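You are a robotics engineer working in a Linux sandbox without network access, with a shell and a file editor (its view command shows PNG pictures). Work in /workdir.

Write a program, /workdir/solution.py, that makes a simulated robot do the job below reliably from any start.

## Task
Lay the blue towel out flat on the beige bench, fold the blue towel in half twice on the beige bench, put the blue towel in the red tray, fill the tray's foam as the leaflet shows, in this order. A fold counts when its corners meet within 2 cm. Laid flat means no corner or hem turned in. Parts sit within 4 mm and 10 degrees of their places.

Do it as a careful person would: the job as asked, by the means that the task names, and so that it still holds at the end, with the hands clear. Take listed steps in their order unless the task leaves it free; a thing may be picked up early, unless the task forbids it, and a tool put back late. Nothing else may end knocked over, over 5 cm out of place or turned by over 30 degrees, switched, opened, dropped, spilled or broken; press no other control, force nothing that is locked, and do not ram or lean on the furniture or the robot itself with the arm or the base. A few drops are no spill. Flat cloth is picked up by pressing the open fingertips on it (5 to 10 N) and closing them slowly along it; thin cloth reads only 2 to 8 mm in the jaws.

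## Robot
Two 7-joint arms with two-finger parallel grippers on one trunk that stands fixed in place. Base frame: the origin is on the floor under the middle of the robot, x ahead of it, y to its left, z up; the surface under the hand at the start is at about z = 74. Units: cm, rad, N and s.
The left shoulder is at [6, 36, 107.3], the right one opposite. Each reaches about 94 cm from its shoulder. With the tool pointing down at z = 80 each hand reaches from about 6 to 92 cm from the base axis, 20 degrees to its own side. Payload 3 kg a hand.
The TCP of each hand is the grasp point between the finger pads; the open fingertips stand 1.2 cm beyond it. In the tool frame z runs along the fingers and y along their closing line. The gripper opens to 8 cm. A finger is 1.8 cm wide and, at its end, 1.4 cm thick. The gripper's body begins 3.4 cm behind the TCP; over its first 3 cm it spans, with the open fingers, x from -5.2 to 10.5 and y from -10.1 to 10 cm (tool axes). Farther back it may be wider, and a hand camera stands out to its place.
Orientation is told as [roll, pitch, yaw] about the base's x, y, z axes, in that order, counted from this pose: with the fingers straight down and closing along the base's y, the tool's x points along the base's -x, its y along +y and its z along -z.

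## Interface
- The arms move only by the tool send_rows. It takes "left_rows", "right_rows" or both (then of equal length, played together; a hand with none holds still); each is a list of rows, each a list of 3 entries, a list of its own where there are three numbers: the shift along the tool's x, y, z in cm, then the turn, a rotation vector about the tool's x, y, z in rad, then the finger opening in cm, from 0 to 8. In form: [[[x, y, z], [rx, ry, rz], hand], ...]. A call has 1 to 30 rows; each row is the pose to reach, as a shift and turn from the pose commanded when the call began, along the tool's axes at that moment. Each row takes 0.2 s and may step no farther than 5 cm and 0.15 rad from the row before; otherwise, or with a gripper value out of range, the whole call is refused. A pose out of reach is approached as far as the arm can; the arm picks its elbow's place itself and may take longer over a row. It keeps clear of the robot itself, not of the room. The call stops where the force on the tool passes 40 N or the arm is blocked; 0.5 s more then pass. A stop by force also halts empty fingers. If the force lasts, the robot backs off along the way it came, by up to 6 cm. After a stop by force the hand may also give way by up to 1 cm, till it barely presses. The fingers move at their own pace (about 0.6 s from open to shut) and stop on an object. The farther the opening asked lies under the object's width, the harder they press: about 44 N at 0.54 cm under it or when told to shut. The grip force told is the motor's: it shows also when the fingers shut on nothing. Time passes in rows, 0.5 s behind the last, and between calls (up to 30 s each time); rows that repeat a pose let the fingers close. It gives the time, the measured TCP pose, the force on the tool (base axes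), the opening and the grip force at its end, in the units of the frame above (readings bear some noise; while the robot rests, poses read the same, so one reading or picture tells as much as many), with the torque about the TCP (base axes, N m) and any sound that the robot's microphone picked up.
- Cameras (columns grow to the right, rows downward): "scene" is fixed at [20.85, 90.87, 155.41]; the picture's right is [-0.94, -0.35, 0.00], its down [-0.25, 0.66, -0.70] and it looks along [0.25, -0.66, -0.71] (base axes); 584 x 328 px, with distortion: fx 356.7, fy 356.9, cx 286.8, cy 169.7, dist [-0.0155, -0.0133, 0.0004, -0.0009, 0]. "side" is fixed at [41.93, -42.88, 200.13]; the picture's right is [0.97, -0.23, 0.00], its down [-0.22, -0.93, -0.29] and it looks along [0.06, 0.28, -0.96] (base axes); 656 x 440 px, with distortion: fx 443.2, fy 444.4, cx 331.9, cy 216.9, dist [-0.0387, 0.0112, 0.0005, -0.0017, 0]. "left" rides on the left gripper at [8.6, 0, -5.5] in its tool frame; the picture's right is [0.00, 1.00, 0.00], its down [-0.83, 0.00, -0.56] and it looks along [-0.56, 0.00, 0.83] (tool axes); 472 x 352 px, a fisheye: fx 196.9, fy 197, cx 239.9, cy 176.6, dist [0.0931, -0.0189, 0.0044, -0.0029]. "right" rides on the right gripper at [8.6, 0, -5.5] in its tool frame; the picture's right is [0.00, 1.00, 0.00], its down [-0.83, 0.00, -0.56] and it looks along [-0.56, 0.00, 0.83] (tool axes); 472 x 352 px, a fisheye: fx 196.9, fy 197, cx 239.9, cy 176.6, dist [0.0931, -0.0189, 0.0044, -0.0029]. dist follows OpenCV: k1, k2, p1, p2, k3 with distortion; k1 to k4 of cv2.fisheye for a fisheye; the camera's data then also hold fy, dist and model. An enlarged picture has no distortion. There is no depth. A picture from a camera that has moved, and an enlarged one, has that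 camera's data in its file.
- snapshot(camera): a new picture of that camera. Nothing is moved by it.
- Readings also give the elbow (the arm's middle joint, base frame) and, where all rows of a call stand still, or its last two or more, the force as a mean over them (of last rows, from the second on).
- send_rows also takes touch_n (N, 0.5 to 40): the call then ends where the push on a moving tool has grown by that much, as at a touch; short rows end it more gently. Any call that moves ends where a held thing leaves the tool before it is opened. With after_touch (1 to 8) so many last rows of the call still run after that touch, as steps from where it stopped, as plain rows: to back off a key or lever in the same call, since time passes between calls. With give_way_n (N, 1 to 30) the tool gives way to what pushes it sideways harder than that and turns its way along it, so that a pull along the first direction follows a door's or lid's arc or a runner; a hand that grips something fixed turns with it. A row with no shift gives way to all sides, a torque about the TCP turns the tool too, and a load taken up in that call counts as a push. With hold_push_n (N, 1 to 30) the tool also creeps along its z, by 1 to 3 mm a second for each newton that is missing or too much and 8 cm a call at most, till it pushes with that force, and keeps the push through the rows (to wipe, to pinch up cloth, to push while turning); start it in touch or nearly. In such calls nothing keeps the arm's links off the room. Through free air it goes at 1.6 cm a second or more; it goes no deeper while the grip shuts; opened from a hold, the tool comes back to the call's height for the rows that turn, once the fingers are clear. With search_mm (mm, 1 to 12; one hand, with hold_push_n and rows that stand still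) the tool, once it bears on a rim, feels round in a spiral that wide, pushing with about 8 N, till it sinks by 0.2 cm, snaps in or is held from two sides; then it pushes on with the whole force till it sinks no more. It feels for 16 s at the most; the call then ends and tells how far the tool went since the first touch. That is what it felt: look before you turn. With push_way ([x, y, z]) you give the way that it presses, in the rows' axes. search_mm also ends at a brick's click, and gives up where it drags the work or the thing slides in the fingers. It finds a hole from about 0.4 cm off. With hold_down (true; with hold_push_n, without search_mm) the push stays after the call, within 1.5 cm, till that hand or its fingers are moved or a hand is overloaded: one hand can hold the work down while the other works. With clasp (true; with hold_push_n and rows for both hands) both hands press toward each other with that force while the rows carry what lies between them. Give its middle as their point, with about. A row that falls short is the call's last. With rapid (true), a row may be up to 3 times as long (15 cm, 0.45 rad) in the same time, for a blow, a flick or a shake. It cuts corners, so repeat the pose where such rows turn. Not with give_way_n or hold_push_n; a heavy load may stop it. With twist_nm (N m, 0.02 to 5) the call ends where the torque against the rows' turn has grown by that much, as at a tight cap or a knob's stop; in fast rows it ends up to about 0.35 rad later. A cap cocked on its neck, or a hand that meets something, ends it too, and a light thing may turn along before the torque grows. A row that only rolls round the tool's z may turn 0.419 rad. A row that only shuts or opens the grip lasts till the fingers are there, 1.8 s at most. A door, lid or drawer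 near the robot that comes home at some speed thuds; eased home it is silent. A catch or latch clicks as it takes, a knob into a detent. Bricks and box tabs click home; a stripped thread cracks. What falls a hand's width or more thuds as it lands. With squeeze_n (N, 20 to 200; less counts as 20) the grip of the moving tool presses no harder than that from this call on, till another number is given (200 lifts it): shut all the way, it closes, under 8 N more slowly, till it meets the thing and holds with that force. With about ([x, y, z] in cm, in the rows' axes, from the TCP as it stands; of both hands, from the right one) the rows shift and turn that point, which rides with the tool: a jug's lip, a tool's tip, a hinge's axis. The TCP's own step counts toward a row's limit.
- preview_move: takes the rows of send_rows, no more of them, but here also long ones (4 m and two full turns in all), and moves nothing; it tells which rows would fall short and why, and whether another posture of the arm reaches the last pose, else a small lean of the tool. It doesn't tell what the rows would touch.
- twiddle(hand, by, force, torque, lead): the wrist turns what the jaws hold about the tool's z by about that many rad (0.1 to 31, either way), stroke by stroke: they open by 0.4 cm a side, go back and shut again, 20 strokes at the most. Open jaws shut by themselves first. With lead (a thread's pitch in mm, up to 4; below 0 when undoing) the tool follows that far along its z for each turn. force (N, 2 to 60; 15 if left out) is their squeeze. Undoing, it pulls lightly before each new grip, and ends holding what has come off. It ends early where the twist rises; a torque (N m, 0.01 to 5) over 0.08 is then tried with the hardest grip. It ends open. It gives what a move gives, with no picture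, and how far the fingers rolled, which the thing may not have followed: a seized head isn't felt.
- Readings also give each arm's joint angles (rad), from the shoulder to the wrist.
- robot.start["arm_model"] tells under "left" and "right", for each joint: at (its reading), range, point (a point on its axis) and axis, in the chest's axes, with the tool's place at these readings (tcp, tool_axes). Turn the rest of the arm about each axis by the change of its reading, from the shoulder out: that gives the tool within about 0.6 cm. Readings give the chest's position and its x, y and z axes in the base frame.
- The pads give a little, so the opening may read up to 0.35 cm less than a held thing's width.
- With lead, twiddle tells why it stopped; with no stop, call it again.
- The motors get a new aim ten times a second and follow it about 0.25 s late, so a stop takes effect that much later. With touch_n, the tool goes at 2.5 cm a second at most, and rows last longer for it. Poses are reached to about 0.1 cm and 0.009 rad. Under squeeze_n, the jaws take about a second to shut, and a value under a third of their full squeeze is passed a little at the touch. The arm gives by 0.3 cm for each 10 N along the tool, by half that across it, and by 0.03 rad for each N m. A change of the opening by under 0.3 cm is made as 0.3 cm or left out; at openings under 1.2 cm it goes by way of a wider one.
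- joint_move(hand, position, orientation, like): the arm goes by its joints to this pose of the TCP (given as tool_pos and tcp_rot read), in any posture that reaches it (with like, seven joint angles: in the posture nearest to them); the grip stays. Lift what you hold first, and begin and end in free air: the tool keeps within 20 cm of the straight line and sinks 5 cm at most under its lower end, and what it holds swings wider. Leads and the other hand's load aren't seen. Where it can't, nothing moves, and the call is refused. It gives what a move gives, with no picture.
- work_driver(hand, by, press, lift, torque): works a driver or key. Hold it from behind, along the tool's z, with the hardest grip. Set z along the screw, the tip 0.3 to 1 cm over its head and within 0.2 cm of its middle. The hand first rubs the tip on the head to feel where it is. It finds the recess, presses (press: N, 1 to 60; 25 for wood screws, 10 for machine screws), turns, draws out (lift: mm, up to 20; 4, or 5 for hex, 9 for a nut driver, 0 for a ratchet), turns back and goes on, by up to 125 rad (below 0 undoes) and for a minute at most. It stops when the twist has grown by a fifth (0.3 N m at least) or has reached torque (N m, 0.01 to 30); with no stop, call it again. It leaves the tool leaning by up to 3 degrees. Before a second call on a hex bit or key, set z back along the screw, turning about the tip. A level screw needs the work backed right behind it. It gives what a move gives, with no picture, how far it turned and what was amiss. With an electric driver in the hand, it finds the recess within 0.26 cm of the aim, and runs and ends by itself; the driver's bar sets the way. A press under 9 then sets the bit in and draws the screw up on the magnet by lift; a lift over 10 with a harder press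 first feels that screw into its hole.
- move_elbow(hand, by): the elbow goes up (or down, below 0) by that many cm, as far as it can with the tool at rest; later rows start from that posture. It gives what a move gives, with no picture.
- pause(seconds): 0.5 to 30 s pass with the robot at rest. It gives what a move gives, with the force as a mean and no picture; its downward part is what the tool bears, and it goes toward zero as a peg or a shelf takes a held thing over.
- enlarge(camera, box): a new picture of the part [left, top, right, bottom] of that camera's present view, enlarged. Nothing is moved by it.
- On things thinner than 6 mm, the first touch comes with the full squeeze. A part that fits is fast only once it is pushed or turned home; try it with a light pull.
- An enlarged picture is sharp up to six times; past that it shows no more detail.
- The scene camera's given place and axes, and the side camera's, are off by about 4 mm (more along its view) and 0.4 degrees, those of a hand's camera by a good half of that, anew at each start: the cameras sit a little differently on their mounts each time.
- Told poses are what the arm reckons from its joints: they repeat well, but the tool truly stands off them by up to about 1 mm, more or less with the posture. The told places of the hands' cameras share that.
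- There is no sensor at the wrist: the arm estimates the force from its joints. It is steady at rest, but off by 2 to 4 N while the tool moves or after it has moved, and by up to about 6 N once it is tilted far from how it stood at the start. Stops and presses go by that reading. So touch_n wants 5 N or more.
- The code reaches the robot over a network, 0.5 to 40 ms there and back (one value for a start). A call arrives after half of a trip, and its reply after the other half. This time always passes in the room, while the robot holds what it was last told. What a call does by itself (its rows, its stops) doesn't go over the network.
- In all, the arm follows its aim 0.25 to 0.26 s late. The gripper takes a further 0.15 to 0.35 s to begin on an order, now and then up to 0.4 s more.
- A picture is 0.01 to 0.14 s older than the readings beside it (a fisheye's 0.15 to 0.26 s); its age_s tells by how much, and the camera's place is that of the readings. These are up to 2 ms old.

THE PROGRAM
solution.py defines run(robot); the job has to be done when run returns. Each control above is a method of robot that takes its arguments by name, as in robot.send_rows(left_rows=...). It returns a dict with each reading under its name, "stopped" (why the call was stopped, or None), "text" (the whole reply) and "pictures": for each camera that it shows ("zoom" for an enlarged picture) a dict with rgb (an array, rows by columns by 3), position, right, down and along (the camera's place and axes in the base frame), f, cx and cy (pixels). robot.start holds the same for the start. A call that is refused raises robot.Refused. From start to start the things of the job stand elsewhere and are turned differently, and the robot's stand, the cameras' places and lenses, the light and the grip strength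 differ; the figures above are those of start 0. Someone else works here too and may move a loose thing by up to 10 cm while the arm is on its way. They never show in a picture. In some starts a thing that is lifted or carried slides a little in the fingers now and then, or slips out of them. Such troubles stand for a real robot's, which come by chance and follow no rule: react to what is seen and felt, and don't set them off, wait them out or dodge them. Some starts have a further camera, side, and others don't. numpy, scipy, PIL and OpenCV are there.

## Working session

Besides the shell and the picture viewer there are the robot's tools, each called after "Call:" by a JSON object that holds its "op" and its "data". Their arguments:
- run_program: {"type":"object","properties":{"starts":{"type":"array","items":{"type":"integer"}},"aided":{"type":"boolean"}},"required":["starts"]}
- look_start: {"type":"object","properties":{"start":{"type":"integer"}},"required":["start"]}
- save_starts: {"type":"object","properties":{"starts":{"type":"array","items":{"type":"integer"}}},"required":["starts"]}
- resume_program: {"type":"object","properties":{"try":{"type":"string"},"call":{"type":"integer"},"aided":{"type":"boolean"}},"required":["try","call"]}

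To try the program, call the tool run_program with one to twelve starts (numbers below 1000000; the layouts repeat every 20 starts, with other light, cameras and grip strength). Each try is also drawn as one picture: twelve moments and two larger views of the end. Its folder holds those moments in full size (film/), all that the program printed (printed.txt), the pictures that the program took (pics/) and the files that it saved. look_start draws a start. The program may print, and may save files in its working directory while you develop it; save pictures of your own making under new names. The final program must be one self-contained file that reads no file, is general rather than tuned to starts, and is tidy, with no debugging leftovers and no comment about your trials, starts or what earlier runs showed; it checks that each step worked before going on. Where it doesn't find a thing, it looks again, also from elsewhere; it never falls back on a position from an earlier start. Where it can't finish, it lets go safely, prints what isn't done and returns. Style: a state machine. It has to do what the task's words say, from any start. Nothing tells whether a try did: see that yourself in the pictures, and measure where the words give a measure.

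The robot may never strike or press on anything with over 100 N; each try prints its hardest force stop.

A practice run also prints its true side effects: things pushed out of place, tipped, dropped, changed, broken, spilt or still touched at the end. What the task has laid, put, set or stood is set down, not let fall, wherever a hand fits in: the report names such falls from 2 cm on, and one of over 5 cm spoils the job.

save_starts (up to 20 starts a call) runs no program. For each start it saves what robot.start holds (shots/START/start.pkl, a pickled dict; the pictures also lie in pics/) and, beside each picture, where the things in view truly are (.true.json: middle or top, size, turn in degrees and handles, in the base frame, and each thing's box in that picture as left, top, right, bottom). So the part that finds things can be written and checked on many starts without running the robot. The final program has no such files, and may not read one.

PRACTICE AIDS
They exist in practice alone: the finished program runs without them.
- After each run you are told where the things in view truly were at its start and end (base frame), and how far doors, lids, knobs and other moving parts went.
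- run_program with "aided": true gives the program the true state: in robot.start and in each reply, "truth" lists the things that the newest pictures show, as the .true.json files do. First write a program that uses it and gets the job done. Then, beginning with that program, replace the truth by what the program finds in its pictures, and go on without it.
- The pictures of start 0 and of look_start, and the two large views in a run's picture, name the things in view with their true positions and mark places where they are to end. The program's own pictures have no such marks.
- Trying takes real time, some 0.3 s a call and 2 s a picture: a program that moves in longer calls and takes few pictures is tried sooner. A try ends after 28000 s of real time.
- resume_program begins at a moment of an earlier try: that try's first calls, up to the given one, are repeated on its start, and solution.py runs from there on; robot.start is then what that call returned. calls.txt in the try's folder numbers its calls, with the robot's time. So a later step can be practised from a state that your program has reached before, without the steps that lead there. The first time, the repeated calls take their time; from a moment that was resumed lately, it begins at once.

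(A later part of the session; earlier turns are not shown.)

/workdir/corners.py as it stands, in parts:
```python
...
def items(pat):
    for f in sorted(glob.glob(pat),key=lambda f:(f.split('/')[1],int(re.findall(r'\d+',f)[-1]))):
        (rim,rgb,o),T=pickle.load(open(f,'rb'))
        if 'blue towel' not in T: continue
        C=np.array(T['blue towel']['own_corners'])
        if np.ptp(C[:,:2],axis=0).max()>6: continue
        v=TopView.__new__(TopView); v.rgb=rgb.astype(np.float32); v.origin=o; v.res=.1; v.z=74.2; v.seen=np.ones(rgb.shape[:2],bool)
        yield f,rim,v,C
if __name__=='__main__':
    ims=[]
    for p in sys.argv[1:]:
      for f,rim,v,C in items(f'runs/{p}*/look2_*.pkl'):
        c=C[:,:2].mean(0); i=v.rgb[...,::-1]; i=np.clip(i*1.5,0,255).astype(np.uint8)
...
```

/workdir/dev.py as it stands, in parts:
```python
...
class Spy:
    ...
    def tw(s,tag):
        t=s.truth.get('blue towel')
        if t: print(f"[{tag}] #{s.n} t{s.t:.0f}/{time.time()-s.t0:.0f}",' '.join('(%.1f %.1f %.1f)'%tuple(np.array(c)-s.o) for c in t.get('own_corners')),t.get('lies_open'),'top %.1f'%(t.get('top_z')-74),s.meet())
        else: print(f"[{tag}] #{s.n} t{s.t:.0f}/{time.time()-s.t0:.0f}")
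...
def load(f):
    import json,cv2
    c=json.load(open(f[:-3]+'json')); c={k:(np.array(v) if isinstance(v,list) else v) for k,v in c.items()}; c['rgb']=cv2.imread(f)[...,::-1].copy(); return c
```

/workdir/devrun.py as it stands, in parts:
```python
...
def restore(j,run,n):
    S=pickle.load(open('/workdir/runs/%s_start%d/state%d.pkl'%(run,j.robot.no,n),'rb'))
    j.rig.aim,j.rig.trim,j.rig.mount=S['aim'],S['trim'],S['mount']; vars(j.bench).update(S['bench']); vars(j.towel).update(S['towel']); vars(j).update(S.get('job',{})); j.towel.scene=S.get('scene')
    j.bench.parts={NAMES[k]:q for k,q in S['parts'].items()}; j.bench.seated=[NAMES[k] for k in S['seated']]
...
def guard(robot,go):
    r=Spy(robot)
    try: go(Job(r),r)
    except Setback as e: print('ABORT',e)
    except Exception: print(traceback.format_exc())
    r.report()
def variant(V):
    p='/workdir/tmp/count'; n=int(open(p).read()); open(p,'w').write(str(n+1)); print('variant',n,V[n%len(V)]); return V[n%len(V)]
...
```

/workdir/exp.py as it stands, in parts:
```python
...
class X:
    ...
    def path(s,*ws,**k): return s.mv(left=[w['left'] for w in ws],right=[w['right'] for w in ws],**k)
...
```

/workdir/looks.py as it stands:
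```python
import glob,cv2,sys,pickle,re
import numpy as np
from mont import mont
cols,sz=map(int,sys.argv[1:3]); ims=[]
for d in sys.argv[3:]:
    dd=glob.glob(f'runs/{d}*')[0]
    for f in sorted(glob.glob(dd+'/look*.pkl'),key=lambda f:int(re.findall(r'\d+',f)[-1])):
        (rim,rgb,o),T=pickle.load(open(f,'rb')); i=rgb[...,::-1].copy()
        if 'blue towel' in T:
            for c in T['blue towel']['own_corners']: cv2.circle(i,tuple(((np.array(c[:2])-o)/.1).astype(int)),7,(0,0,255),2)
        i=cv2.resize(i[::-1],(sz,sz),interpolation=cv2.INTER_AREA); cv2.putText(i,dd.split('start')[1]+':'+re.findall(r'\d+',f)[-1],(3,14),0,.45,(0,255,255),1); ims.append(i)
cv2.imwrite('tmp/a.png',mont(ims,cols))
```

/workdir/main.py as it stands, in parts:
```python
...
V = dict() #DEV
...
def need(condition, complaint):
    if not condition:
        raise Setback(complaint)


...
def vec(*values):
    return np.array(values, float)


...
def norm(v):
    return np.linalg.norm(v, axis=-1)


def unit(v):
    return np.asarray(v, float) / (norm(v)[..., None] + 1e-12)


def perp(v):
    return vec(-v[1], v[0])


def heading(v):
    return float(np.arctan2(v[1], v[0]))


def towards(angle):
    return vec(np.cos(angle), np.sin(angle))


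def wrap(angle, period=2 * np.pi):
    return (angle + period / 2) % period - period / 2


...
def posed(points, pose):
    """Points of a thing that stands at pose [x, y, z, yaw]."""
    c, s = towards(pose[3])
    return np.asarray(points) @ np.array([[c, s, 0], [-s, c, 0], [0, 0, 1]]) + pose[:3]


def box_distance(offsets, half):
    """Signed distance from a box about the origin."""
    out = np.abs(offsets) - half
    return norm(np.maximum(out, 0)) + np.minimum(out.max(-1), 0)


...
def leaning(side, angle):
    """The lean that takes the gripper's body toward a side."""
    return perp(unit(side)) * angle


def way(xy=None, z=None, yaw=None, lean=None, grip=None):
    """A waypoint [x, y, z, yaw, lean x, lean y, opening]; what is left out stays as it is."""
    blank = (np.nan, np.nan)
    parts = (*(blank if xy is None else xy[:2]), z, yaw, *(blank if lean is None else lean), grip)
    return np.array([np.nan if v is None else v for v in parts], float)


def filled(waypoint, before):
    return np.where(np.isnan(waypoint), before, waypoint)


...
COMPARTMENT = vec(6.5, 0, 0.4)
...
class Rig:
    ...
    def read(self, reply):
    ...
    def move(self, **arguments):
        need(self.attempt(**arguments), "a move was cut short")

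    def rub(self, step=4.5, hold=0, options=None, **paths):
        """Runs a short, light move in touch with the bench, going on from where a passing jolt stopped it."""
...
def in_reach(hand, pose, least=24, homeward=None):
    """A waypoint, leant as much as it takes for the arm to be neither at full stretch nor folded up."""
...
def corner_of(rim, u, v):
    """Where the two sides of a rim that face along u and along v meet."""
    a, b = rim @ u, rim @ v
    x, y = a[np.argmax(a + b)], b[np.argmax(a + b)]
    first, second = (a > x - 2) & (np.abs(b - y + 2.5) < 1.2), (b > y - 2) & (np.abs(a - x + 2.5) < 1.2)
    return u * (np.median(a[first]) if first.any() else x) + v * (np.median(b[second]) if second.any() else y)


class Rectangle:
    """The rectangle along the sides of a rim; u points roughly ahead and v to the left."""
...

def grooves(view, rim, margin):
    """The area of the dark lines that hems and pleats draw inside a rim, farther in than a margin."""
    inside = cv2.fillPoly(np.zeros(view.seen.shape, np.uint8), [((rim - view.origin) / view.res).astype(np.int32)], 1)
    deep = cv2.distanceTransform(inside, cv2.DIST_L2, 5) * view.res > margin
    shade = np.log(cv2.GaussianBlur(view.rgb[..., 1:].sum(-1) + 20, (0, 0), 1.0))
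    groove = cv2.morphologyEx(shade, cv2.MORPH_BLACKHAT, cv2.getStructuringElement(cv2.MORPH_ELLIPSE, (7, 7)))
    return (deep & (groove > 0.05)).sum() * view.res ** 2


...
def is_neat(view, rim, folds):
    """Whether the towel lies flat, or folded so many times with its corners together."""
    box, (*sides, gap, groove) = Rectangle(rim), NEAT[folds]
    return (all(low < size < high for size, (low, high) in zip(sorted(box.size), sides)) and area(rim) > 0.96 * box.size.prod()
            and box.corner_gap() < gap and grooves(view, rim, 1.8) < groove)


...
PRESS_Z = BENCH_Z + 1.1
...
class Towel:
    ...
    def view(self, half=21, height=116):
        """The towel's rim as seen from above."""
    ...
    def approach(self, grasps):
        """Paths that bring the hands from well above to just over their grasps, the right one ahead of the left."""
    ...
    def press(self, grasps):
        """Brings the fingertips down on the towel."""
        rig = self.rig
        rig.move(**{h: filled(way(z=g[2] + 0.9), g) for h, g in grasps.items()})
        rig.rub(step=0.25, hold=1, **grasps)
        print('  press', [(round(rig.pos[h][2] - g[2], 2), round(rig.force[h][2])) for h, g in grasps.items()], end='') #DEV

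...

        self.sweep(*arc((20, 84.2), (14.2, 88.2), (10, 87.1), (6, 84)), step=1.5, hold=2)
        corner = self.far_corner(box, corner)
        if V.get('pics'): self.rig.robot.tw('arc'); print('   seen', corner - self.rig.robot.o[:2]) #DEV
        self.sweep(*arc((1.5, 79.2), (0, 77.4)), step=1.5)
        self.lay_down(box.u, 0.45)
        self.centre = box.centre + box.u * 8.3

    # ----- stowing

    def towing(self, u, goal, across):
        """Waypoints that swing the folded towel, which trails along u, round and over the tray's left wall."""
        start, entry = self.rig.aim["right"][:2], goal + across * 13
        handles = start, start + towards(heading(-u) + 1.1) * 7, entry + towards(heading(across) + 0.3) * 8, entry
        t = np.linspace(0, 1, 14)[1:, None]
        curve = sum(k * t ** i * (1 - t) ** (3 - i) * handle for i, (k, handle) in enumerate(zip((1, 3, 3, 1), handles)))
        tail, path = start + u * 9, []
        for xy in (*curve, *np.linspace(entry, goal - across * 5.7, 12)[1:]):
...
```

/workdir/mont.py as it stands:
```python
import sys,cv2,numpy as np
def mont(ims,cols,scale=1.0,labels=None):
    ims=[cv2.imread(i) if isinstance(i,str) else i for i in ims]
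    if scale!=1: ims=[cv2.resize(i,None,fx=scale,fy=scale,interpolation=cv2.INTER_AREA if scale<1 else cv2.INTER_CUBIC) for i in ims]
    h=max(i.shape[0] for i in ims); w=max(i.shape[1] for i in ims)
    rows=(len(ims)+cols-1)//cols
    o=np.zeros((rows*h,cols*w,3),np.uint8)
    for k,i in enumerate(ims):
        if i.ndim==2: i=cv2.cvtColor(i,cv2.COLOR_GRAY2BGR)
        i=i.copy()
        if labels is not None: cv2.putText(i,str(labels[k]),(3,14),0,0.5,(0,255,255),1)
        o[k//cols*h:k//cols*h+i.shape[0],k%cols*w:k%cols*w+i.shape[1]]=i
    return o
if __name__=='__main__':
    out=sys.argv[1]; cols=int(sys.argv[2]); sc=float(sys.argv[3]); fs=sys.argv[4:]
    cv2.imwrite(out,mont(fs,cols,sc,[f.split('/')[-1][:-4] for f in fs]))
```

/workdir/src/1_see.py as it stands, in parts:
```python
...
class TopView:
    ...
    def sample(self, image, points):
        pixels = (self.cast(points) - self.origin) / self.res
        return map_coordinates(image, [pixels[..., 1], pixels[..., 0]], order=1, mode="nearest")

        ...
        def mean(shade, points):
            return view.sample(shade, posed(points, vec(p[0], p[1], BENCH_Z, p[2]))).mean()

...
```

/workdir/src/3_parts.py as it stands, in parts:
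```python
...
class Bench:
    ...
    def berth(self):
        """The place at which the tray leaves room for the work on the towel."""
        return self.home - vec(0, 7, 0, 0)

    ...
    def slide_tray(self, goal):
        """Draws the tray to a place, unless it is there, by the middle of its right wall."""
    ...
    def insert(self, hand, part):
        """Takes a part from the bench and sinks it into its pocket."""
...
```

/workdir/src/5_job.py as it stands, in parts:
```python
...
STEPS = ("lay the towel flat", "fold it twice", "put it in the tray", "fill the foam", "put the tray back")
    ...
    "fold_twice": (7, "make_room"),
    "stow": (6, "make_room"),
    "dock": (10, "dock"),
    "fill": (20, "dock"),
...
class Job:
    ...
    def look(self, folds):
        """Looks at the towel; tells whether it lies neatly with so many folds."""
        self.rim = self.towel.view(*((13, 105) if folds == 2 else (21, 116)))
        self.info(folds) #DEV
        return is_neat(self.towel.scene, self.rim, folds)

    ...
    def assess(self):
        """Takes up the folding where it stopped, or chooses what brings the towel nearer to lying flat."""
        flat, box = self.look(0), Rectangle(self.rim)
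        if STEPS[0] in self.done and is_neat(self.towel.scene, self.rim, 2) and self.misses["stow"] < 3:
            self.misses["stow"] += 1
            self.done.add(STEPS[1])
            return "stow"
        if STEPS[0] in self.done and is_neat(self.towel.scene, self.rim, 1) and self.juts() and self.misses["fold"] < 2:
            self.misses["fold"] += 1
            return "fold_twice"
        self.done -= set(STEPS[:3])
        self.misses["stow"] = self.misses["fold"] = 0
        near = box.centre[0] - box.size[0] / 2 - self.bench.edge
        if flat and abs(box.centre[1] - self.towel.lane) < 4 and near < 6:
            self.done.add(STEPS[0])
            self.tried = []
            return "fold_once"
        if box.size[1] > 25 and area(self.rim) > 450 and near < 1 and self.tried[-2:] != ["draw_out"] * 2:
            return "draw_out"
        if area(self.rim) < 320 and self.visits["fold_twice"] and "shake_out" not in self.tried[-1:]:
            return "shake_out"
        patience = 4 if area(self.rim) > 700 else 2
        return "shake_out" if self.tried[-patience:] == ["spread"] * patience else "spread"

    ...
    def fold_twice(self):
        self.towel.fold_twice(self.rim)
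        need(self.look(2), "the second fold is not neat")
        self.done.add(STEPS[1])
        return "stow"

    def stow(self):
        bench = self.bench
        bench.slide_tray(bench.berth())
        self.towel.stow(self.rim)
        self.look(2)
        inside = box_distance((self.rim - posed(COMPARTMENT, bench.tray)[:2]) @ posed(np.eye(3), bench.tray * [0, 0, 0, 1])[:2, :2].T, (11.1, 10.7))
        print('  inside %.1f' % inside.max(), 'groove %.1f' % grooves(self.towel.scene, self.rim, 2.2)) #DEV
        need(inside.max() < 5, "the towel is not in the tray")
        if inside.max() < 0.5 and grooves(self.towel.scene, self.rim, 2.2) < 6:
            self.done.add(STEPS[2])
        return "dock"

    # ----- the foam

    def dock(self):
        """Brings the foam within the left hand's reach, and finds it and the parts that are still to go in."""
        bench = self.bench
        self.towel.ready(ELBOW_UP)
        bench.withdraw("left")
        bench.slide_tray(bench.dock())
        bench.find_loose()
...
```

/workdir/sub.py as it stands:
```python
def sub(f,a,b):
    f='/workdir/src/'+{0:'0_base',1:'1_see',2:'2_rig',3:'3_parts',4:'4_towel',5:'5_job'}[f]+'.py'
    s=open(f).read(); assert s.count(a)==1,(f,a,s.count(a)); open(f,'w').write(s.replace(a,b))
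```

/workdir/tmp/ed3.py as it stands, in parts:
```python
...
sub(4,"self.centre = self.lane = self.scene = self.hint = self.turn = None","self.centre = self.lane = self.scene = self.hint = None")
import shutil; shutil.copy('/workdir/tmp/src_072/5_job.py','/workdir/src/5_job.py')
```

View /workdir/tmp/a.png

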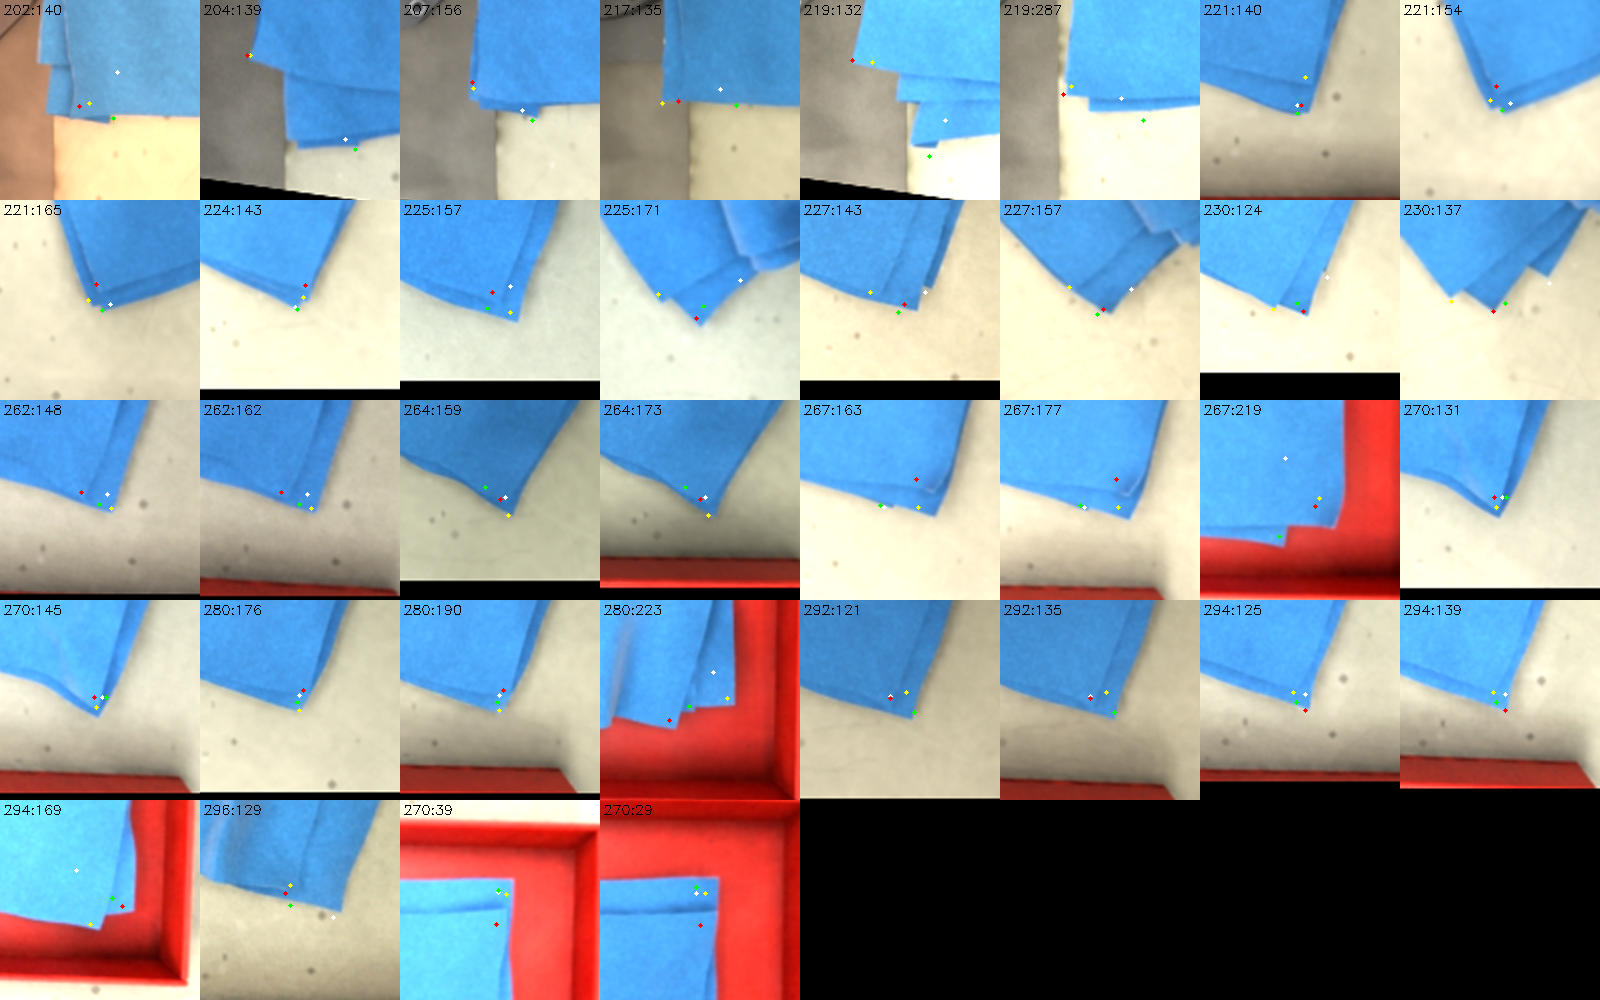

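```bash
cd /workdir; cat > hemtest.py <<'E'
from corners import *
def shortfall(view, rim, out, side):
    corner = corner_of(rim, out, side)
    shade = np.log(cv2.GaussianBlur(view.rgb[..., 1:].sum(-1) + 20, (0, 0), 0.7))
    back = np.arange(2, 9, 0.2)
    hem = np.array([(rim[np.abs((rim - corner) @ side + b) < 0.4] @ out).max() for b in back]) - corner @ out
    depths, slopes = np.arange(0.7, 4, 0.05), np.arange(-0.2, 0.21, 0.02)
    deep = depths[:, None, None] + slopes[:, None] * (back - 2)
    def at(shift):
        xy = corner + (hem - deep - shift)[..., None] * out - back[:, None] * side
        return map_coordinates(shade, ((xy - view.origin) / view.res)[..., ::-1].transpose(3, 0, 1, 2), order=1, mode="nearest")
    dark = np.median(np.minimum(at(0.3), at(-0.3)) - at(0), -1).max(1)
    return depths, dark
if __name__=='__main__':
  for p in ('067','068','069','071','072','073','074','075','085','088','089'):
    for f,rim,v,C in items(f'runs/{p}*/look2_*.pkl'):
        R=Rectangle(rim)
        if not(14<R.size.min() and R.size.max()<19.5): continue
        c=C[:,:2].mean(0)-R.centre; u=R.u*np.sign(c@R.u); w=R.v*np.sign(c@R.v)
        top=C[C[:,2].argmax(),:2]; s=''
        for a,b in((u,w),(w,u)):
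            d,k=shortfall(v,rim,a,b); pk=[(round(d[i],2),int(k[i]*1000)) for i in range(1,len(d)-1) if k[i]==k[max(0,i-4):i+5].max() and k[i]>0.006]
            s+=' | true %.1f %s'%((C[:,:2]@a).max()-top@a,str(pk).ljust(34))
        print(f[5:].replace('_start',' ').replace('/look2_',':')[:-4].ljust(12),'M%.1f'%norm(C[:,None,:2]-C[:,:2]).max(),int(is_neat(v,rim,2)),np.round(R.size,1),s)
E
sed -i '1i import numpy as np; np.set_printoptions(legacy="1.25")' hemtest.py; python hemtest.py
```

```text
067 164:14   M1.3 1 [16.7 16.9]  | true 0.5 []                                 | true 1.0 []                                
067 164:43   M0.7 1 [17.  16.8]  | true 0.5 []                                 | true 0.1 []                                
068 164:14   M1.3 1 [16.8 17. ]  | true 0.5 []                                 | true 1.0 []                                
068 164:41   M1.9 1 [17.1 16.9]  | true 0.3 []                                 | true 0.4 []                                
069 200:440  M1.8 1 [16.9 16.8]  | true 1.5 [(1.45, 55)]                       | true -0.0 [(1.05, 41)]                      
069 200:454  M1.8 1 [16.9 16.8]  | true 1.5 [(1.6, 52)]                        | true 0.0 [(1.0, 45)]                       
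069 200:483  M0.8 1 [17.  16.8]  | true 0.7 []                                 | true 0.5 []                                
069 201:137  M1.3 1 [16.7 16.7]  | true 1.0 []                                 | true 0.8 []                                
069 201:151  M1.3 1 [16.7 16.7]  | true 1.0 []                                 | true 0.8 []                                
069 201:180  M2.1 0 [17.4 16.8]  | true 2.0 [(1.05, 6)]                        | true 0.8 []                                
069 202:140  M1.5 1 [17.  17.2]  | true 0.6 []                                 | true 1.4 [(1.1, 32)]                       
069 202:154  M1.5 1 [17.  17.2]  | true 0.6 []                                 | true 1.4 [(1.15, 28)]                      
069 203:311  M1.5 1 [16.7 16.8]  | true 1.2 []                                 | true 0.2 []                                
069 203:325  M1.5 1 [16.7 16.9]  | true 1.2 []                                 | true 0.2 []                                
069 204:131  M1.3 1 [16.6 17. ]  | true 0.4 []                                 | true 0.5 []                                
069 204:145  M1.3 1 [16.5 17. ]  | true 0.4 [(0.75, 26)]                       | true 0.5 []                                
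069 205:142  M1.1 1 [17.  17.1]  | true 1.1 []                                 | true 0.3 []                                
069 205:156  M1.1 1 [17.  17.1]  | true 1.1 []                                 | true 0.3 []                                
069 205:186  M1.4 1 [16.3 17.3]  | true 1.4 []                                 | true 0.0 []                                
069 206:459  M4.5 0 [16.6 16.5]  | true 1.7 [(1.8, 18), (2.5, 21)]             | true 1.0 [(1.1, 25), (2.25, 22)]           
069 207:148  M1.4 1 [16.7 17. ]  | true 0.0 []                                 | true 0.5 [(0.9, 27)]                       
069 207:162  M1.4 1 [16.7 17.1]  | true 0.0 []                                 | true 0.5 [(0.9, 22)]                       
069 207:191  M3.2 1 [16.5 17.6]  | true 0.0 [(0.75, 61)]                       | true 2.8 [(1.1, 35)]                       
069 208:366  M3.6 1 [16.8 17.1]  | true 0.4 []                                 | true 1.5 [(0.85, 47)]                      
069 208:395  M3.2 1 [16.2 17.7]  | true 0.9 []                                 | true 0.0 []                                
069 209:113  M1.2 1 [17. 17.]  | true 1.1 []                                 | true 0.5 [(0.75, 24)]                      
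069 209:127  M1.2 1 [17.  16.9]  | true 1.1 []                                 | true 0.5 []                                
069 210:124  M1.3 1 [17.1 16.8]  | true 1.2 [(0.8, 32)]                        | true 0.7 []                                
069 210:138  M1.3 1 [17.1 16.8]  | true 1.2 [(0.75, 36)]                       | true 0.7 []                                
069 211:119  M3.2 1 [16.7 17.1]  | true 2.3 [(1.8, 52)]                        | true 1.2 [(0.75, 8)]                       
069 211:133  M3.2 1 [16.7 17.1]  | true 2.3 [(1.8, 45)]                        | true 1.2 [(0.75, 7)]                       
069 211:162  M4.2 0 [17.1 17.3]  | true 0.2 [(2.85, 49)]                       | true 2.1 []                                
071 202:140  M2.5 0 [14.5 17.8]  | true 0.0 [(1.45, 37)]                       | true 0.6 []                                
071 204:139  M7.2 0 [14.6 18.7]  | true 0.0 []                                 | true 4.5 []                                
071 207:156  M3.6 0 [14.7 17.1]  | true 0.0 []                                 | true 2.0 []                                
071 217:135  M3.7 0 [14.9 17.1]  | true 0.8 [(1.05, 20)]                       | true 0.3 []                                
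071 219:132  M6.1 0 [15.4 18.9]  | true 0.0 []                                 | true 4.7 [(1.75, 29), (3.0, 63)]           
071 219:287  M4.2 0 [14.3 17. ]  | true 0.0 []                                 | true 1.6 []                                
072 207:182  M4.9 0 [15.4 19.3]  | true 1.3 []                                 | true 4.7 [(2.4, 41), (3.15, 16)]           
072 217:136  M2.5 0 [15.8 17.1]  | true 2.2 [(1.65, 47)]                       | true 1.3 []                                
073 221:140  M1.8 1 [17.1 17.1]  | true 0.0 []                                 | true 0.4 [(1.15, 34)]                      
073 221:154  M1.2 1 [16.3 16.8]  | true 0.5 []                                 | true 1.2 [(0.8, 30)]                       
073 221:165  M1.3 0 [15.1 16.9]  | true 0.6 []                                 | true 1.3 []                                
073 224:143  M1.3 1 [16.8 17. ]  | true 0.2 []                                 | true 1.2 []                                
073 225:157  M1.6 1 [17.  17.1]  | true 1.2 [(0.8, 38)]                        | true 0.8 []                                
073 227:143  M2.7 1 [17.1 16.9]  | true 0.7 [(1.9, 35)]                        | true 0.5 []                                
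073 230:124  M3.1 1 [16.8 17.1]  | true 0.4 [(1.05, 19)]                       | true 0.5 []                                
074 229:113  M2.8 1 [16.4 16.7]  | true 1.2 [(1.4, 42)]                        | true 0.2 []                                
074 229:127  M2.8 1 [16.4 16.8]  | true 1.2 [(0.75, 32), (1.45, 47)]           | true 0.2 []                                
074 241:136  M1.0 1 [17. 17.]  | true 0.5 []                                 | true 1.0 []                                
074 241:150  M1.0 1 [16.9 17. ]  | true 0.5 []                                 | true 1.0 []                                
074 241:178  M2.7 1 [17.2 17.6]  | true 2.4 [(1.55, 28)]                       | true 0.0 []                                
074 245:150  M2.2 1 [17.3 17. ]  | true 2.2 [(0.75, 65)]                       | true 0.1 []                                
074 245:164  M2.2 0 [17.3 17.1]  | true 2.2 []                                 | true 0.1 []                                
074 247:148  M1.4 1 [16.7 16.8]  | true 0.0 []                                 | true 0.5 []                                
074 247:162  M1.4 1 [16.7 16.8]  | true 0.0 []                                 | true 0.5 []                                
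074 247:189  M1.4 1 [17.  16.8]  | true 0.1 [(1.3, 40)]                        | true 0.9 []                                
074 250:123  M3.1 1 [16.9 17.2]  | true 1.9 [(1.05, 31)]                       | true 0.0 []                                
074 250:137  M3.1 1 [16.9 17.2]  | true 1.9 [(1.05, 32)]                       | true 0.0 []                                
074 250:164  M4.3 1 [16.2 17.4]  | true 1.9 [(1.15, 29)]                       | true 0.0 []                                
075 262:148  M1.7 1 [17.1 17.3]  | true 1.7 [(0.95, 68)]                       | true 0.3 [(1.35, 20), (1.75, 22)]          
075 262:162  M1.7 1 [17.1 17.3]  | true 1.7 [(0.95, 62), (3.45, 6)]            | true 0.3 [(1.55, 27)]                      
075 264:159  M1.8 1 [16.3 16.8]  | true 0.7 []                                 | true 0.5 [(0.75, 14)]                      
075 264:173  M1.8 1 [16.3 16.8]  | true 0.7 []                                 | true 0.5 [(0.75, 9)]                       
075 267:163  M2.2 1 [17.  16.7]  | true 0.5 []                                 | true 1.8 [(0.85, 18)]                      
075 267:177  M2.2 1 [16.9 16.6]  | true 0.5 []                                 | true 1.8 [(0.8, 19)]                       
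075 267:219  M3.9 1 [16.5 17.3]  | true 0.2 []                                 | true 1.5 []                                
075 270:131  M0.7 1 [17.  17.2]  | true 0.6 []                                 | true 0.4 []                                
075 270:145  M0.7 1 [17.  17.2]  | true 0.6 []                                 | true 0.4 []                                
085 280:176  M1.0 1 [16.9 17.1]  | true 0.2 []                                 | true 1.0 []                                
085 280:190  M1.0 1 [16.9 17.1]  | true 0.2 []                                 | true 1.0 []                                
085 280:223  M3.3 1 [16.5 17.1]  | true 2.9 [(1.45, 81)]                       | true 0.0 []                                
085 292:121  M1.4 1 [16.9 17.1]  | true 1.4 [(1.0, 31)]                        | true 0.3 []                                
085 292:135  M1.4 1 [17.1 17.2]  | true 1.4 [(0.9, 30)]                        | true 0.3 []                                
085 294:125  M1.1 1 [16.7 17.2]  | true 0.9 []                                 | true 0.6 [(0.75, 52)]                      
085 294:139  M1.1 1 [16.8 17.3]  | true 0.9 []                                 | true 0.6 []                                
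085 294:169  M2.9 1 [16.7 17. ]  | true 1.5 []                                 | true 0.0 []                                
085 296:129  M2.7 0 [17.  16.4]  | true 2.7 [(2.3, 62)]                        | true 0.5 []                                
088 270:39   M1.7 1 [17.1 17. ]  | true 0.5 []                                 | true 1.7 [(1.45, 81), (1.75, 86)]          
089 270:29   M1.9 1 [16.9 17. ]  | true 0.2 []                                 | true 1.9 [(1.5, 119)]                      
```

```bash
cd /workdir; cp -r src tmp/src_089; cat > tmp/e.py <<'E'
import sys; sys.path.insert(0,'/workdir')
from sub import sub
sub(4,'''def grooves(view, rim, margin):''','''def shades(view, blur):
    return np.log(cv2.GaussianBlur(view.rgb[..., 1:].sum(-1) + 20, (0, 0), blur))


def shortfall(view, rim, out, side):
    """How far inside a corner's outward side the top layer's hem shows as a dark line; 0 if that is little."""
    corner, shade = corner_of(rim, out, side), shades(view, 0.7)
    back, depths, slopes = np.arange(2, 9, 0.2), np.arange(1.0, 4, 0.05), np.arange(-0.2, 0.21, 0.02)
    hem = np.array([((rim - corner) @ out)[np.abs((rim - corner) @ side + b) < 0.4].max(initial=-2) for b in back])
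    lines = corner + (hem - depths[:, None, None] - slopes[:, None] * (back - 2))[..., None] * out - back[:, None] * side
    inner, middle, outer = (view.sample(shade, np.insert(lines + out * shift, 2, view.z, -1)) for shift in (-0.3, 0, 0.3))
    dark = np.median(np.minimum(inner, outer) - middle, -1).max(1)
    return depths[dark.argmax()] if dark.max() > 0.028 else 0.0


def grooves(view, rim, margin):''')
sub(4,'''    shade = np.log(cv2.GaussianBlur(view.rgb[..., 1:].sum(-1) + 20, (0, 0), 1.0))
    groove = cv2.morphologyEx(shade, cv2.MORPH_BLACKHAT,''','''    groove = cv2.morphologyEx(shades(view, 1.0), cv2.MORPH_BLACKHAT,''')
sub(4,'''    # ----- stowing
''','''    def stroke(self, rim, u, v, floor):
        """Draws the top layer, under the fingertips, toward the corner that faces along u and v; tells whether it had to."""
        axes = np.array([u, v])
        short = vec(shortfall(self.scene, rim, u, v), shortfall(self.scene, rim, v, u))
        print('  short', short) #DEV
        if short.any():
            start = corner_of(rim, u, v) - (short + 3) @ axes
            goal = in_reach("right", way(start + (short + 0.6 * unit(short)) @ axes, PRESS_Z + 0.35 + floor, 0, (0, 0), 0.5))
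            goal[2] += 0.7 * norm(goal[4:6])
            grasp = {"right": filled(way(start), goal)}
            self.rig.move(**self.approach(grasp))
            self.press(grasp)
            self.rig.rub(step=0.4, hold=1, right=goal)
        return short.any()

    # ----- stowing
''')
sub(5,'''    "stow": (6, "make_room"),
''','''    "even_out": (7, "make_room"),
    "stow": (6, "make_room"),
    "settle": (2, "dock"),
''')
sub(5,'''        need(self.look(2), "the second fold is not neat")
        self.done.add(STEPS[1])
        return "stow"
''','''        self.look(2)
        need(np.abs(Rectangle(self.rim).size - 17.3).max() < 1.8, "the towel is not folded twice")
        return "even_out"

    def stroke(self, turn, floor):
        """Strokes the top layer home, if it lies short of the corner that is ahead and to the right of a heading."""
        for _ in range(2):
            u = towards(turn + wrap(heading(Rectangle(self.rim).u) - turn, np.pi / 2))
            if not self.towel.stroke(self.rim, u, -perp(u), floor):
                break
            self.look(2)

    def even_out(self):
        self.stroke(0, 0)
        need(is_neat(self.towel.scene, self.rim, 2), "the second fold is not neat")
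        self.done.add(STEPS[1])
        return "stow"

    def overhang(self):
        """How far the towel reaches beyond the tray's compartment."""
        tray = self.bench.tray
        along = towards(tray[3])
        return box_distance((self.rim - posed(COMPARTMENT, tray)[:2]) @ np.array([along, perp(along)]).T, (11.1, 10.7)).max()
''')
s=open('/workdir/src/5_job.py').read()
a=s.index('    def stow(self):'); b=s.index('    # ----- the foam')
s=s[:a]+'''    def stow(self):
        self.bench.slide_tray(self.bench.berth())
        self.towel.stow(self.rim)
        self.look(2)
        print('  inside %.1f' % self.overhang(), 'groove %.1f' % grooves(self.towel.scene, self.rim, 2.2)) #DEV
        need(self.overhang() < 5, "the towel is not in the tray")
        return "settle"

    def settle(self):
        """Makes good what the way into the tray has shifted."""
        if self.overhang() < 0.5:
            self.stroke(np.pi / 2, COMPARTMENT[2])
        if self.overhang() < 0.5 and grooves(self.towel.scene, self.rim, 2.2) < 6:
            self.done.add(STEPS[2])
        return "dock"

'''+s[b:]
open('/workdir/src/5_job.py','w').write(s)
sub(5,'''        if STEPS[0] in self.done and is_neat(self.towel.scene, self.rim, 2) and''','''        if STEPS[1] in self.done and self.overhang() < 0.5:
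            return "settle"
        if STEPS[0] in self.done and is_neat(self.towel.scene, self.rim, 2) and''')
E
python tmp/e.py; python build.py
cat > tmp/t.py <<'E'
import sys; sys.path.insert(0,'/workdir')
from corners import *
import time
for p in ('075','085','088','089'):
    for f,rim,v,C in items(f'runs/{p}*/look2_*.pkl'):
        R=Rectangle(rim); v.eye=vec(*R.centre,105)
        c=C[:,:2].mean(0)-R.centre; u=R.u*np.sign(c@R.u); w=R.v*np.sign(c@R.v); t=time.time()
        print(f,shortfall(v,rim,u,w),shortfall(v,rim,w,u),time.time()-t)
E
python tmp/t.py | tail -8
cat > solution.py <<'E'
import sys; sys.path.insert(0,'/workdir')
from devrun import *
def go(j,r):
    main.V.update(pics=0); run='075'
    aim=dict(j.rig.aim); restore(j,run,131); j.rig.aim=aim; j.bench.tray=j.bench.home-vec(6.5,1,0,0)
    j.rim=pickle.load(open('/workdir/runs/%s_start%d/look2_%d.pkl'%(run,j.robot.no,145),'rb'))[0][0]
    r.tw('start'); t=j.towel; b=j.bench
    b.berth=lambda: b.home-vec(0,4,0,0)
    print(j.stow()); print(j.settle()); print(j.done)
def run(robot): guard(robot,go)
E
```

```text
runs/085_start292/look2_121.pkl 1.0 0.0 0.05730104446411133
runs/085_start292/look2_135.pkl 0.0 0.0 0.05917501449584961
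runs/085_start294/look2_125.pkl 0.0 1.0 0.05774974822998047
runs/085_start294/look2_139.pkl 0.0 1.0 0.05836153030395508
runs/085_start294/look2_169.pkl 0.0 0.0 0.059020280838012695
runs/085_start296/look2_129.pkl 2.300000000000001 0.0 0.05828380584716797
runs/088_start270/look2_39.pkl 0.0 1.7500000000000007 0.060309648513793945
runs/089_start270/look2_29.pkl 0.0 1.5000000000000004 0.05776548385620117
```

Call:
{"op": "resume_program", "data": {"try": "075_start270", "call": 145, "aided": true}}

```text
start 270: the program ran to its end; ended at 340 s after 44 calls; force stops 0; side effects: none; picture: runs/090_start270/film.png
truly, at the start (base frame, cm): blue towel middle [62.6, -7.1, 75.8], its own corners [[65.7, -6.0, 74.1], [69.7, -16.0, 75.9], [61.3, -21.1, 74.1], [57.3, 2.1, 74.1]], 33% lying open; beige bench top [59.7, -2.0, 74.0], turned -90.0 degrees; red tray top [63.0, -34.0, 74.4], turned -90.0 degrees; grease tin middle [61.6, 17.4, 75.8], turned 83.0 degrees; oil bottle middle [43.5, 39.9, 78.3], turned -13.0 degrees; threadlock bottle middle [55.3, 16.6, 77.5], turned 59.0 degrees; bit case middle [47.2, 30.5, 76.1], turned -4.0 degrees; earplug case middle [59.7, 24.6, 76.0], turned 114.0 degrees; air coupling middle [37.8, 43.7, 76.1], turned -85.0 degrees; leaflet middle [75.8, 32.1, 88.3], turned -90.0 degrees; red tray middle [56.5, -34.0, 75.5], turned -90.0 degrees
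truly, at the end (base frame, cm): blue towel middle [62.6, -36.8, 74.9], its own corners [[69.9, -27.5, 75.2], [69.9, -29.9, 74.5], [69.7, -28.5, 74.5], [70.1, -27.3, 75.2]], 27% lying open; beige bench top [59.7, -2.0, 74.0], turned -90.0 degrees; red tray top [63.4, -37.9, 74.4], turned -91.0 degrees; grease tin middle [41.2, 23.1, 75.8], turned 93.0 degrees; oil bottle middle [43.5, 39.9, 78.3], turned -13.0 degrees; threadlock bottle middle [57.1, 35.1, 77.5], turned 82.0 degrees; bit case middle [47.2, 30.5, 76.1], turned -4.0 degrees; earplug case middle [59.7, 24.6, 76.0], turned 114.0 degrees; air coupling middle [37.8, 43.7, 76.1], turned -85.0 degrees; red tray middle [56.9, -37.8, 75.5], turned -91.0 degrees; leaflet middle [75.8, 32.1, 88.3], turned -90.0 degrees
```

```bash
cd /workdir; cat runs/090*/log.txt; tail -22 runs/090*/calls.log | cut -c1-200; python corners.py 090; python looks.py 3 500 090
```

```text
[start] #0 t0/2 (27.3 2.5 1.8) (27.8 2.5 0.1) (27.9 2.5 0.2) (27.4 2.0 1.4) 0.27 top 1.9 MEET 0.7
  press [(0.47, 10), (0.29, 11)]  !!16 stopped in row 12 (right hand): the held thing left the tool
 shut 1.27 lifted [0.89]
[look2] #28 t317/280 (34.1 -9.2 2.4) (34.0 -7.5 0.5) (33.8 -7.2 0.6) (34.2 -7.5 2.0) 0.26 top 3.3 MEET 2.0
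   neat True [16.89 17.07] area 289 fill 1.003 gap 0.7 groove 2.3 0.5 c [ 26.16 -28.  ] 0.03
  inside -0.7 groove 0.0
settle
  short [1.6 0. ]
  press [(0.24, 5)][look2] #35 t328/320 (34.1 -6.8 1.3) (34.0 -7.4 0.5) (33.8 -6.2 0.5) (34.0 -5.4 1.6) 0.26 top 3.1 MEET 2.0
   neat True [17.2  17.56] area 303 fill 1.004 gap 0.9 groove 1.1 0.0 c [ 26.21 -26.7 ] 0.08
  short [1.35 0.  ]
  press [(0.28, 3)][look2] #42 t340/360 (34.0 -5.0 1.2) (34.0 -7.4 0.5) (33.8 -6.0 0.5) (34.1 -4.8 1.2) 0.27 top 3.1 MEET 2.6
   neat True [17.18 17.45] area 300 fill 1.002 gap 0.7 groove 0.0 0.0 c [ 26.22 -26.29] 0.08
dock
{'fold it twice', 'lay the towel flat'}
[end] #42 t340/360 (34.0 -5.0 1.2) (34.0 -7.4 0.5) (33.8 -6.0 0.5) (34.1 -4.8 1.2) 0.27 top 3.1 MEET 2.6
   in tray [[12.8, 10.5, 1.2], [12.9, 8.1, 0.5], [12.6, 9.5, 0.5], [13.0, 10.7, 1.2]]
END tray [ 0.4 -3.8] -1.0 oil 84.96/-0.50/0 gre 53.75/-0.50/0 bit 67.68/-0.50/87 thr 74.39/-0.50/0 air 89.61/-0.50/0 ear 55.16/-0.50/25
21 send_rows  t293.0 |r5 [56.7,-9.15,78.47] [-0.19,0.0,1.21] w0.89 g14.2 F[0.2,0.4,-0.6] q[-0.6,1.2,1.2,2.1,-1.6,1.1,0.2]
22 send_rows  t299.6 |r30 [62.93,-41.1,80.11] [-0.0,0.0,3.09] w0.38 g2.1 F[-1.2,0.5,-0.6] q[-1.3,1.3,1.3,2.0,-1.4,1.2,-2.4]
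23 send_rows  t300.7 |r3 [62.82,-43.61,77.64] [-0.0,0.0,3.09] w0.42 g3.4 F[-0.4,0.1,0.3] q[-1.3,1.3,1.2,2.0,-1.5,1.2,-2.4]
24 send_rows  t302.1 |r4 [63.01,-43.71,76.82] [0.0,0.0,3.09] w0.46 g5.1 F[1.9,-0.3,3.7] q[-1.3,1.3,1.2,2.0,-1.5,1.1,-2.4]
25 send_rows  t310.2 |r9 [62.8,-45.23,76.62] [0.0,0.0,3.1] w3.14 g0.0 F[-0.1,0.4,-0.6] q[-1.3,1.3,1.2,2.0,-1.5,1.1,-2.5]
26 send_rows  t312.0 |l6 [46.09,27.75,107.92] [-0.0,0.0,-0.9] w7.97 g0.0 F[-0.4,0.1,-0.8] q[-1.8,0.9,2.1,2.4,-0.7,1.3,-0.1] |r6 [54.91,-51.93,94.02] [0.0,0.0,3.1] w3.14 g0.1 F[0.6,-0.2,-0.9] q[-1.7,1.
27 send_rows  t317.1 |r23 [63.51,-37.93,97.35] [0.0,0.3,-0.0] w7.98 g0.0 F[-1.5,-0.7,-0.4] q[-1.0,0.7,1.1,1.8,-0.6,1.4,0.4]
28 enlarge camera=right box=[156,71,322,227]
29 send_rows  t319.4 |r8 [67.67,-33.96,77.89] [0.0,-0.0,0.0] w0.42 g0.0 F[-0.4,0.5,-0.7] q[-0.7,0.9,0.8,1.9,-1.0,0.8,0.6]
30 send_rows  t320.2 |r1 [67.6,-33.98,76.76] [0.0,-0.0,0.0] w0.42 g0.1 F[-0.8,-1.2,-0.7] q[-0.7,0.9,0.8,1.9,-1.0,0.8,0.6]
31 send_rows  t321.7 |r5 [67.67,-33.97,76.09] [0.0,-0.0,0.0] w0.42 g0.1 F[-2.1,-1.4,5.4] q[-0.7,1.0,0.8,1.9,-1.0,0.8,0.6]
32 send_rows  t323.7 |r7 [67.62,-31.91,76.09] [-0.0,-0.01,-0.0] w0.4 g0.0 F[-0.9,-2.9,6.5] q[-0.7,1.0,0.8,1.9,-1.0,0.8,0.7]
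33 send_rows  t326.2 |l9 [46.08,27.74,107.92] [-0.0,0.0,-0.9] w7.97 g0.0 F[0.4,0.9,-0.8] q[-1.8,0.9,2.1,2.4,-0.7,1.3,-0.1] |r9 [54.86,-52.31,94.01] [0.0,-0.0,0.0] w0.42 g0.0 F[-0.3,-0.2,-0.7] q[-1.7,0
34 send_rows  t328.5 |r5 [63.43,-38.41,97.43] [0.0,0.3,0.0] w7.96 g0.1 F[-0.9,-0.5,0.9] q[-1.0,0.7,1.1,1.8,-0.6,1.4,0.3]
35 enlarge camera=right box=[157,65,323,222]
36 send_rows  t330.8 |r8 [67.65,-31.91,77.89] [0.0,0.0,0.0] w0.49 g0.0 F[-0.6,0.3,-0.5] q[-0.7,0.9,0.8,1.9,-1.0,0.8,0.6]
37 send_rows  t331.5 |r1 [67.63,-31.99,76.82] [0.0,0.0,0.0] w0.49 g0.0 F[-0.6,0.2,-1.0] q[-0.7,1.0,0.8,1.9,-1.0,0.8,0.6]
38 send_rows  t333.1 |r5 [67.61,-32.03,76.13] [0.0,0.0,0.0] w0.49 g0.0 F[-2.6,-0.6,3.3] q[-0.7,1.0,0.8,1.8,-1.0,0.8,0.6]
39 send_rows  t334.8 |r6 [67.53,-30.12,76.11] [-0.0,-0.0,0.0] w0.5 g0.4 F[-1.0,-2.7,4.4] q[-0.7,1.0,0.8,1.8,-1.0,0.8,0.7]
40 send_rows  t337.9 |l9 [46.05,27.78,107.95] [-0.0,0.0,-0.9] w7.97 g0.1 F[-0.3,0.2,-0.3] q[-1.8,0.9,2.1,2.4,-0.7,1.3,-0.1] |r9 [54.9,-50.71,94.05] [-0.0,0.0,0.0] w0.49 g0.0 F[-1.1,0.4,-0.9] q[-1.7,0.
41 send_rows  t339.6 |r5 [63.45,-36.77,97.33] [-0.0,0.3,-0.0] w7.99 g0.2 F[-0.5,-0.8,1.0] q[-0.9,0.7,1.1,1.8,-0.6,1.4,0.4]
42 enlarge camera=right box=[157,69,323,225]
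3
```

View /workdir/tmp/a.png

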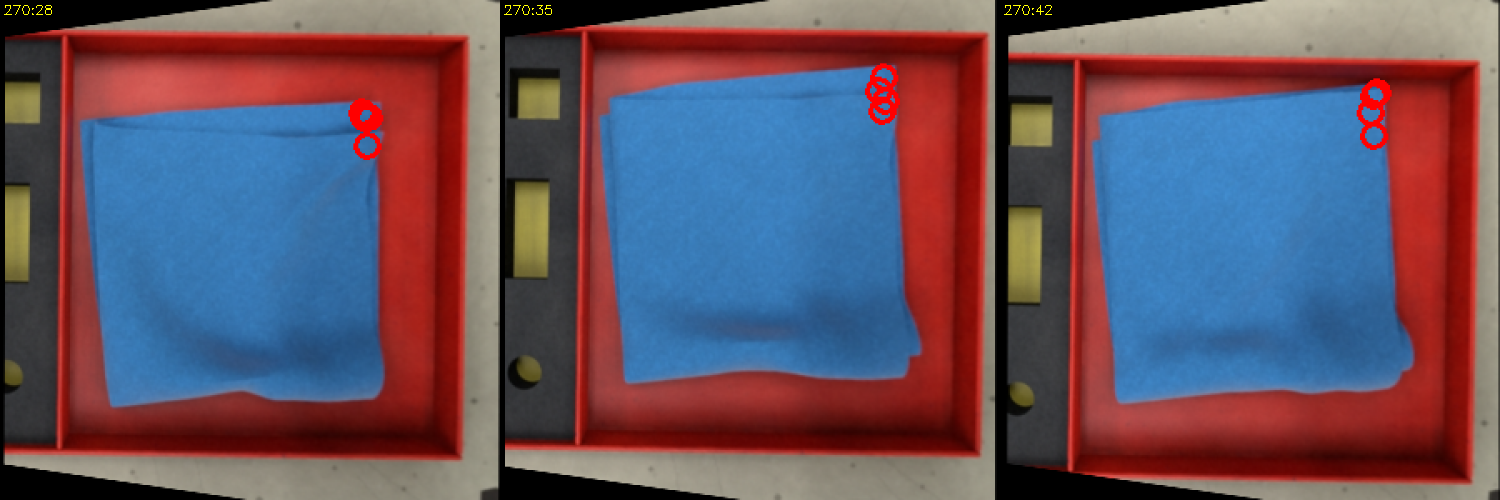

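```bash
cd /workdir; echo 0 > tmp/count; cat > solution.py <<'E'
import sys; sys.path.insert(0,'/workdir')
from devrun import *
def go(j,r):
    run='075'; rig=j.rig
    aim=dict(j.rig.aim); restore(j,run,131); j.rig.aim=aim; j.bench.tray=j.bench.home-vec(0,4,0,0)
    rim=pickle.load(open('/workdir/runs/090_start270/look2_28.pkl','rb'))[0][0]
    r.tw('start'); t=j.towel; b=j.bench; box=Rectangle(rim); t.centre=box.centre
    u,v=box.v,box.u; c=corner_of(rim,u,v); short=1.6; print('corner',c-r.o[:2])
    kind,dz=variant([('pin',0),('light',0.02),('light',0.15),('pin',0.2)])
    if kind=='light':
        s=c-u*(short+3)-v*3; g={'right':way(s,PRESS_Z+.75,0,(0,0),0.5)}
        rig.move(**t.approach(g)); t.press(g); z=rig.pos['right'][2]+dz
        rig.move(hold=1,right=way(z=z)); print('F',rig.force['right'],rig.pos['right'])
        rig.rub(step=.4,hold=1,right=way(s+u*(short+.3))); print('F',rig.force['right'],rig.pos['right'])
    else:
        pin=c-v*2.2-u*1.0; yaw=heading(u)-np.pi/2
        def pose(gap,grip): return way(pin-u*gap/2,PRESS_Z+.7+dz,yaw,leaning(u,0.2/(gap+1.4)),grip)
        gaps=np.linspace(2.5+short+.3,2.5,4); g={'right':pose(gaps[0],gaps[0])}
        rig.move(**t.approach(g)); t.press(g)
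        rig.rub(hold=1,right=[pose(b_,gr) for a_,b_ in zip(gaps,gaps[1:]) for gr in (a_,b_)]); print('F',rig.force['right'],rig.pos['right'])
    j.look(2); print(shortfall(t.scene,j.rim,u,v))
def run(robot): guard(robot,go)
E
sed -n 165,178p runs/090_start270/calls.txt | cut -c1-150
```

```text
165 287.8 s send_rows
166 290.8 s send_rows
167 291.5 s send_rows
168 293.0 s send_rows
169 299.6 s send_rows
170 300.7 s send_rows
171 302.1 s send_rows
172 310.2 s send_rows
173 312.0 s send_rows
174 317.1 s send_rows
175 317.2 s enlarge
176 319.4 s send_rows
177 320.2 s send_rows
178 321.7 s send_rows
```

Call:
{"op": "resume_program", "data": {"try": "090_start270", "call": 175, "aided": true}}

```text
start 270: the program ran to its end; ended at 328 s after 9 calls; force stops 0; side effects: none; picture: runs/091_start270/film.png
truly, at the start (base frame, cm): blue towel middle [62.6, -7.1, 75.8], its own corners [[65.7, -6.0, 74.1], [69.7, -16.0, 75.9], [61.3, -21.1, 74.1], [57.3, 2.1, 74.1]], 33% lying open; beige bench top [59.7, -2.0, 74.0], turned -90.0 degrees; red tray top [63.0, -34.0, 74.4], turned -90.0 degrees; grease tin middle [61.6, 17.4, 75.8], turned 83.0 degrees; oil bottle middle [43.5, 39.9, 78.3], turned -13.0 degrees; threadlock bottle middle [55.3, 16.6, 77.5], turned 59.0 degrees; bit case middle [47.2, 30.5, 76.1], turned -4.0 degrees; earplug case middle [59.7, 24.6, 76.0], turned 114.0 degrees; air coupling middle [37.8, 43.7, 76.1], turned -85.0 degrees; leaflet middle [75.8, 32.1, 88.3], turned -90.0 degrees; red tray middle [56.5, -34.0, 75.5], turned -90.0 degrees
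truly, at the end (base frame, cm): blue towel middle [62.5, -37.9, 74.8], its own corners [[69.6, -29.8, 75.7], [69.9, -30.0, 74.5], [69.8, -29.6, 74.6], [70.0, -29.5, 75.9]], 25% lying open; beige bench top [59.7, -2.0, 74.0], turned -90.0 degrees; red tray top [63.4, -37.9, 74.4], turned -91.0 degrees; grease tin middle [41.2, 23.1, 75.8], turned 93.0 degrees; oil bottle middle [43.5, 39.9, 78.3], turned -13.0 degrees; threadlock bottle middle [57.1, 35.1, 77.5], turned 82.0 degrees; bit case middle [47.2, 30.5, 76.1], turned -4.0 degrees; earplug case middle [59.7, 24.6, 76.0], turned 114.0 degrees; air coupling middle [37.8, 43.7, 76.1], turned -85.0 degrees; red tray middle [56.9, -37.8, 75.5], turned -91.0 degrees; leaflet middle [75.8, 32.1, 88.3], turned -90.0 degrees
```

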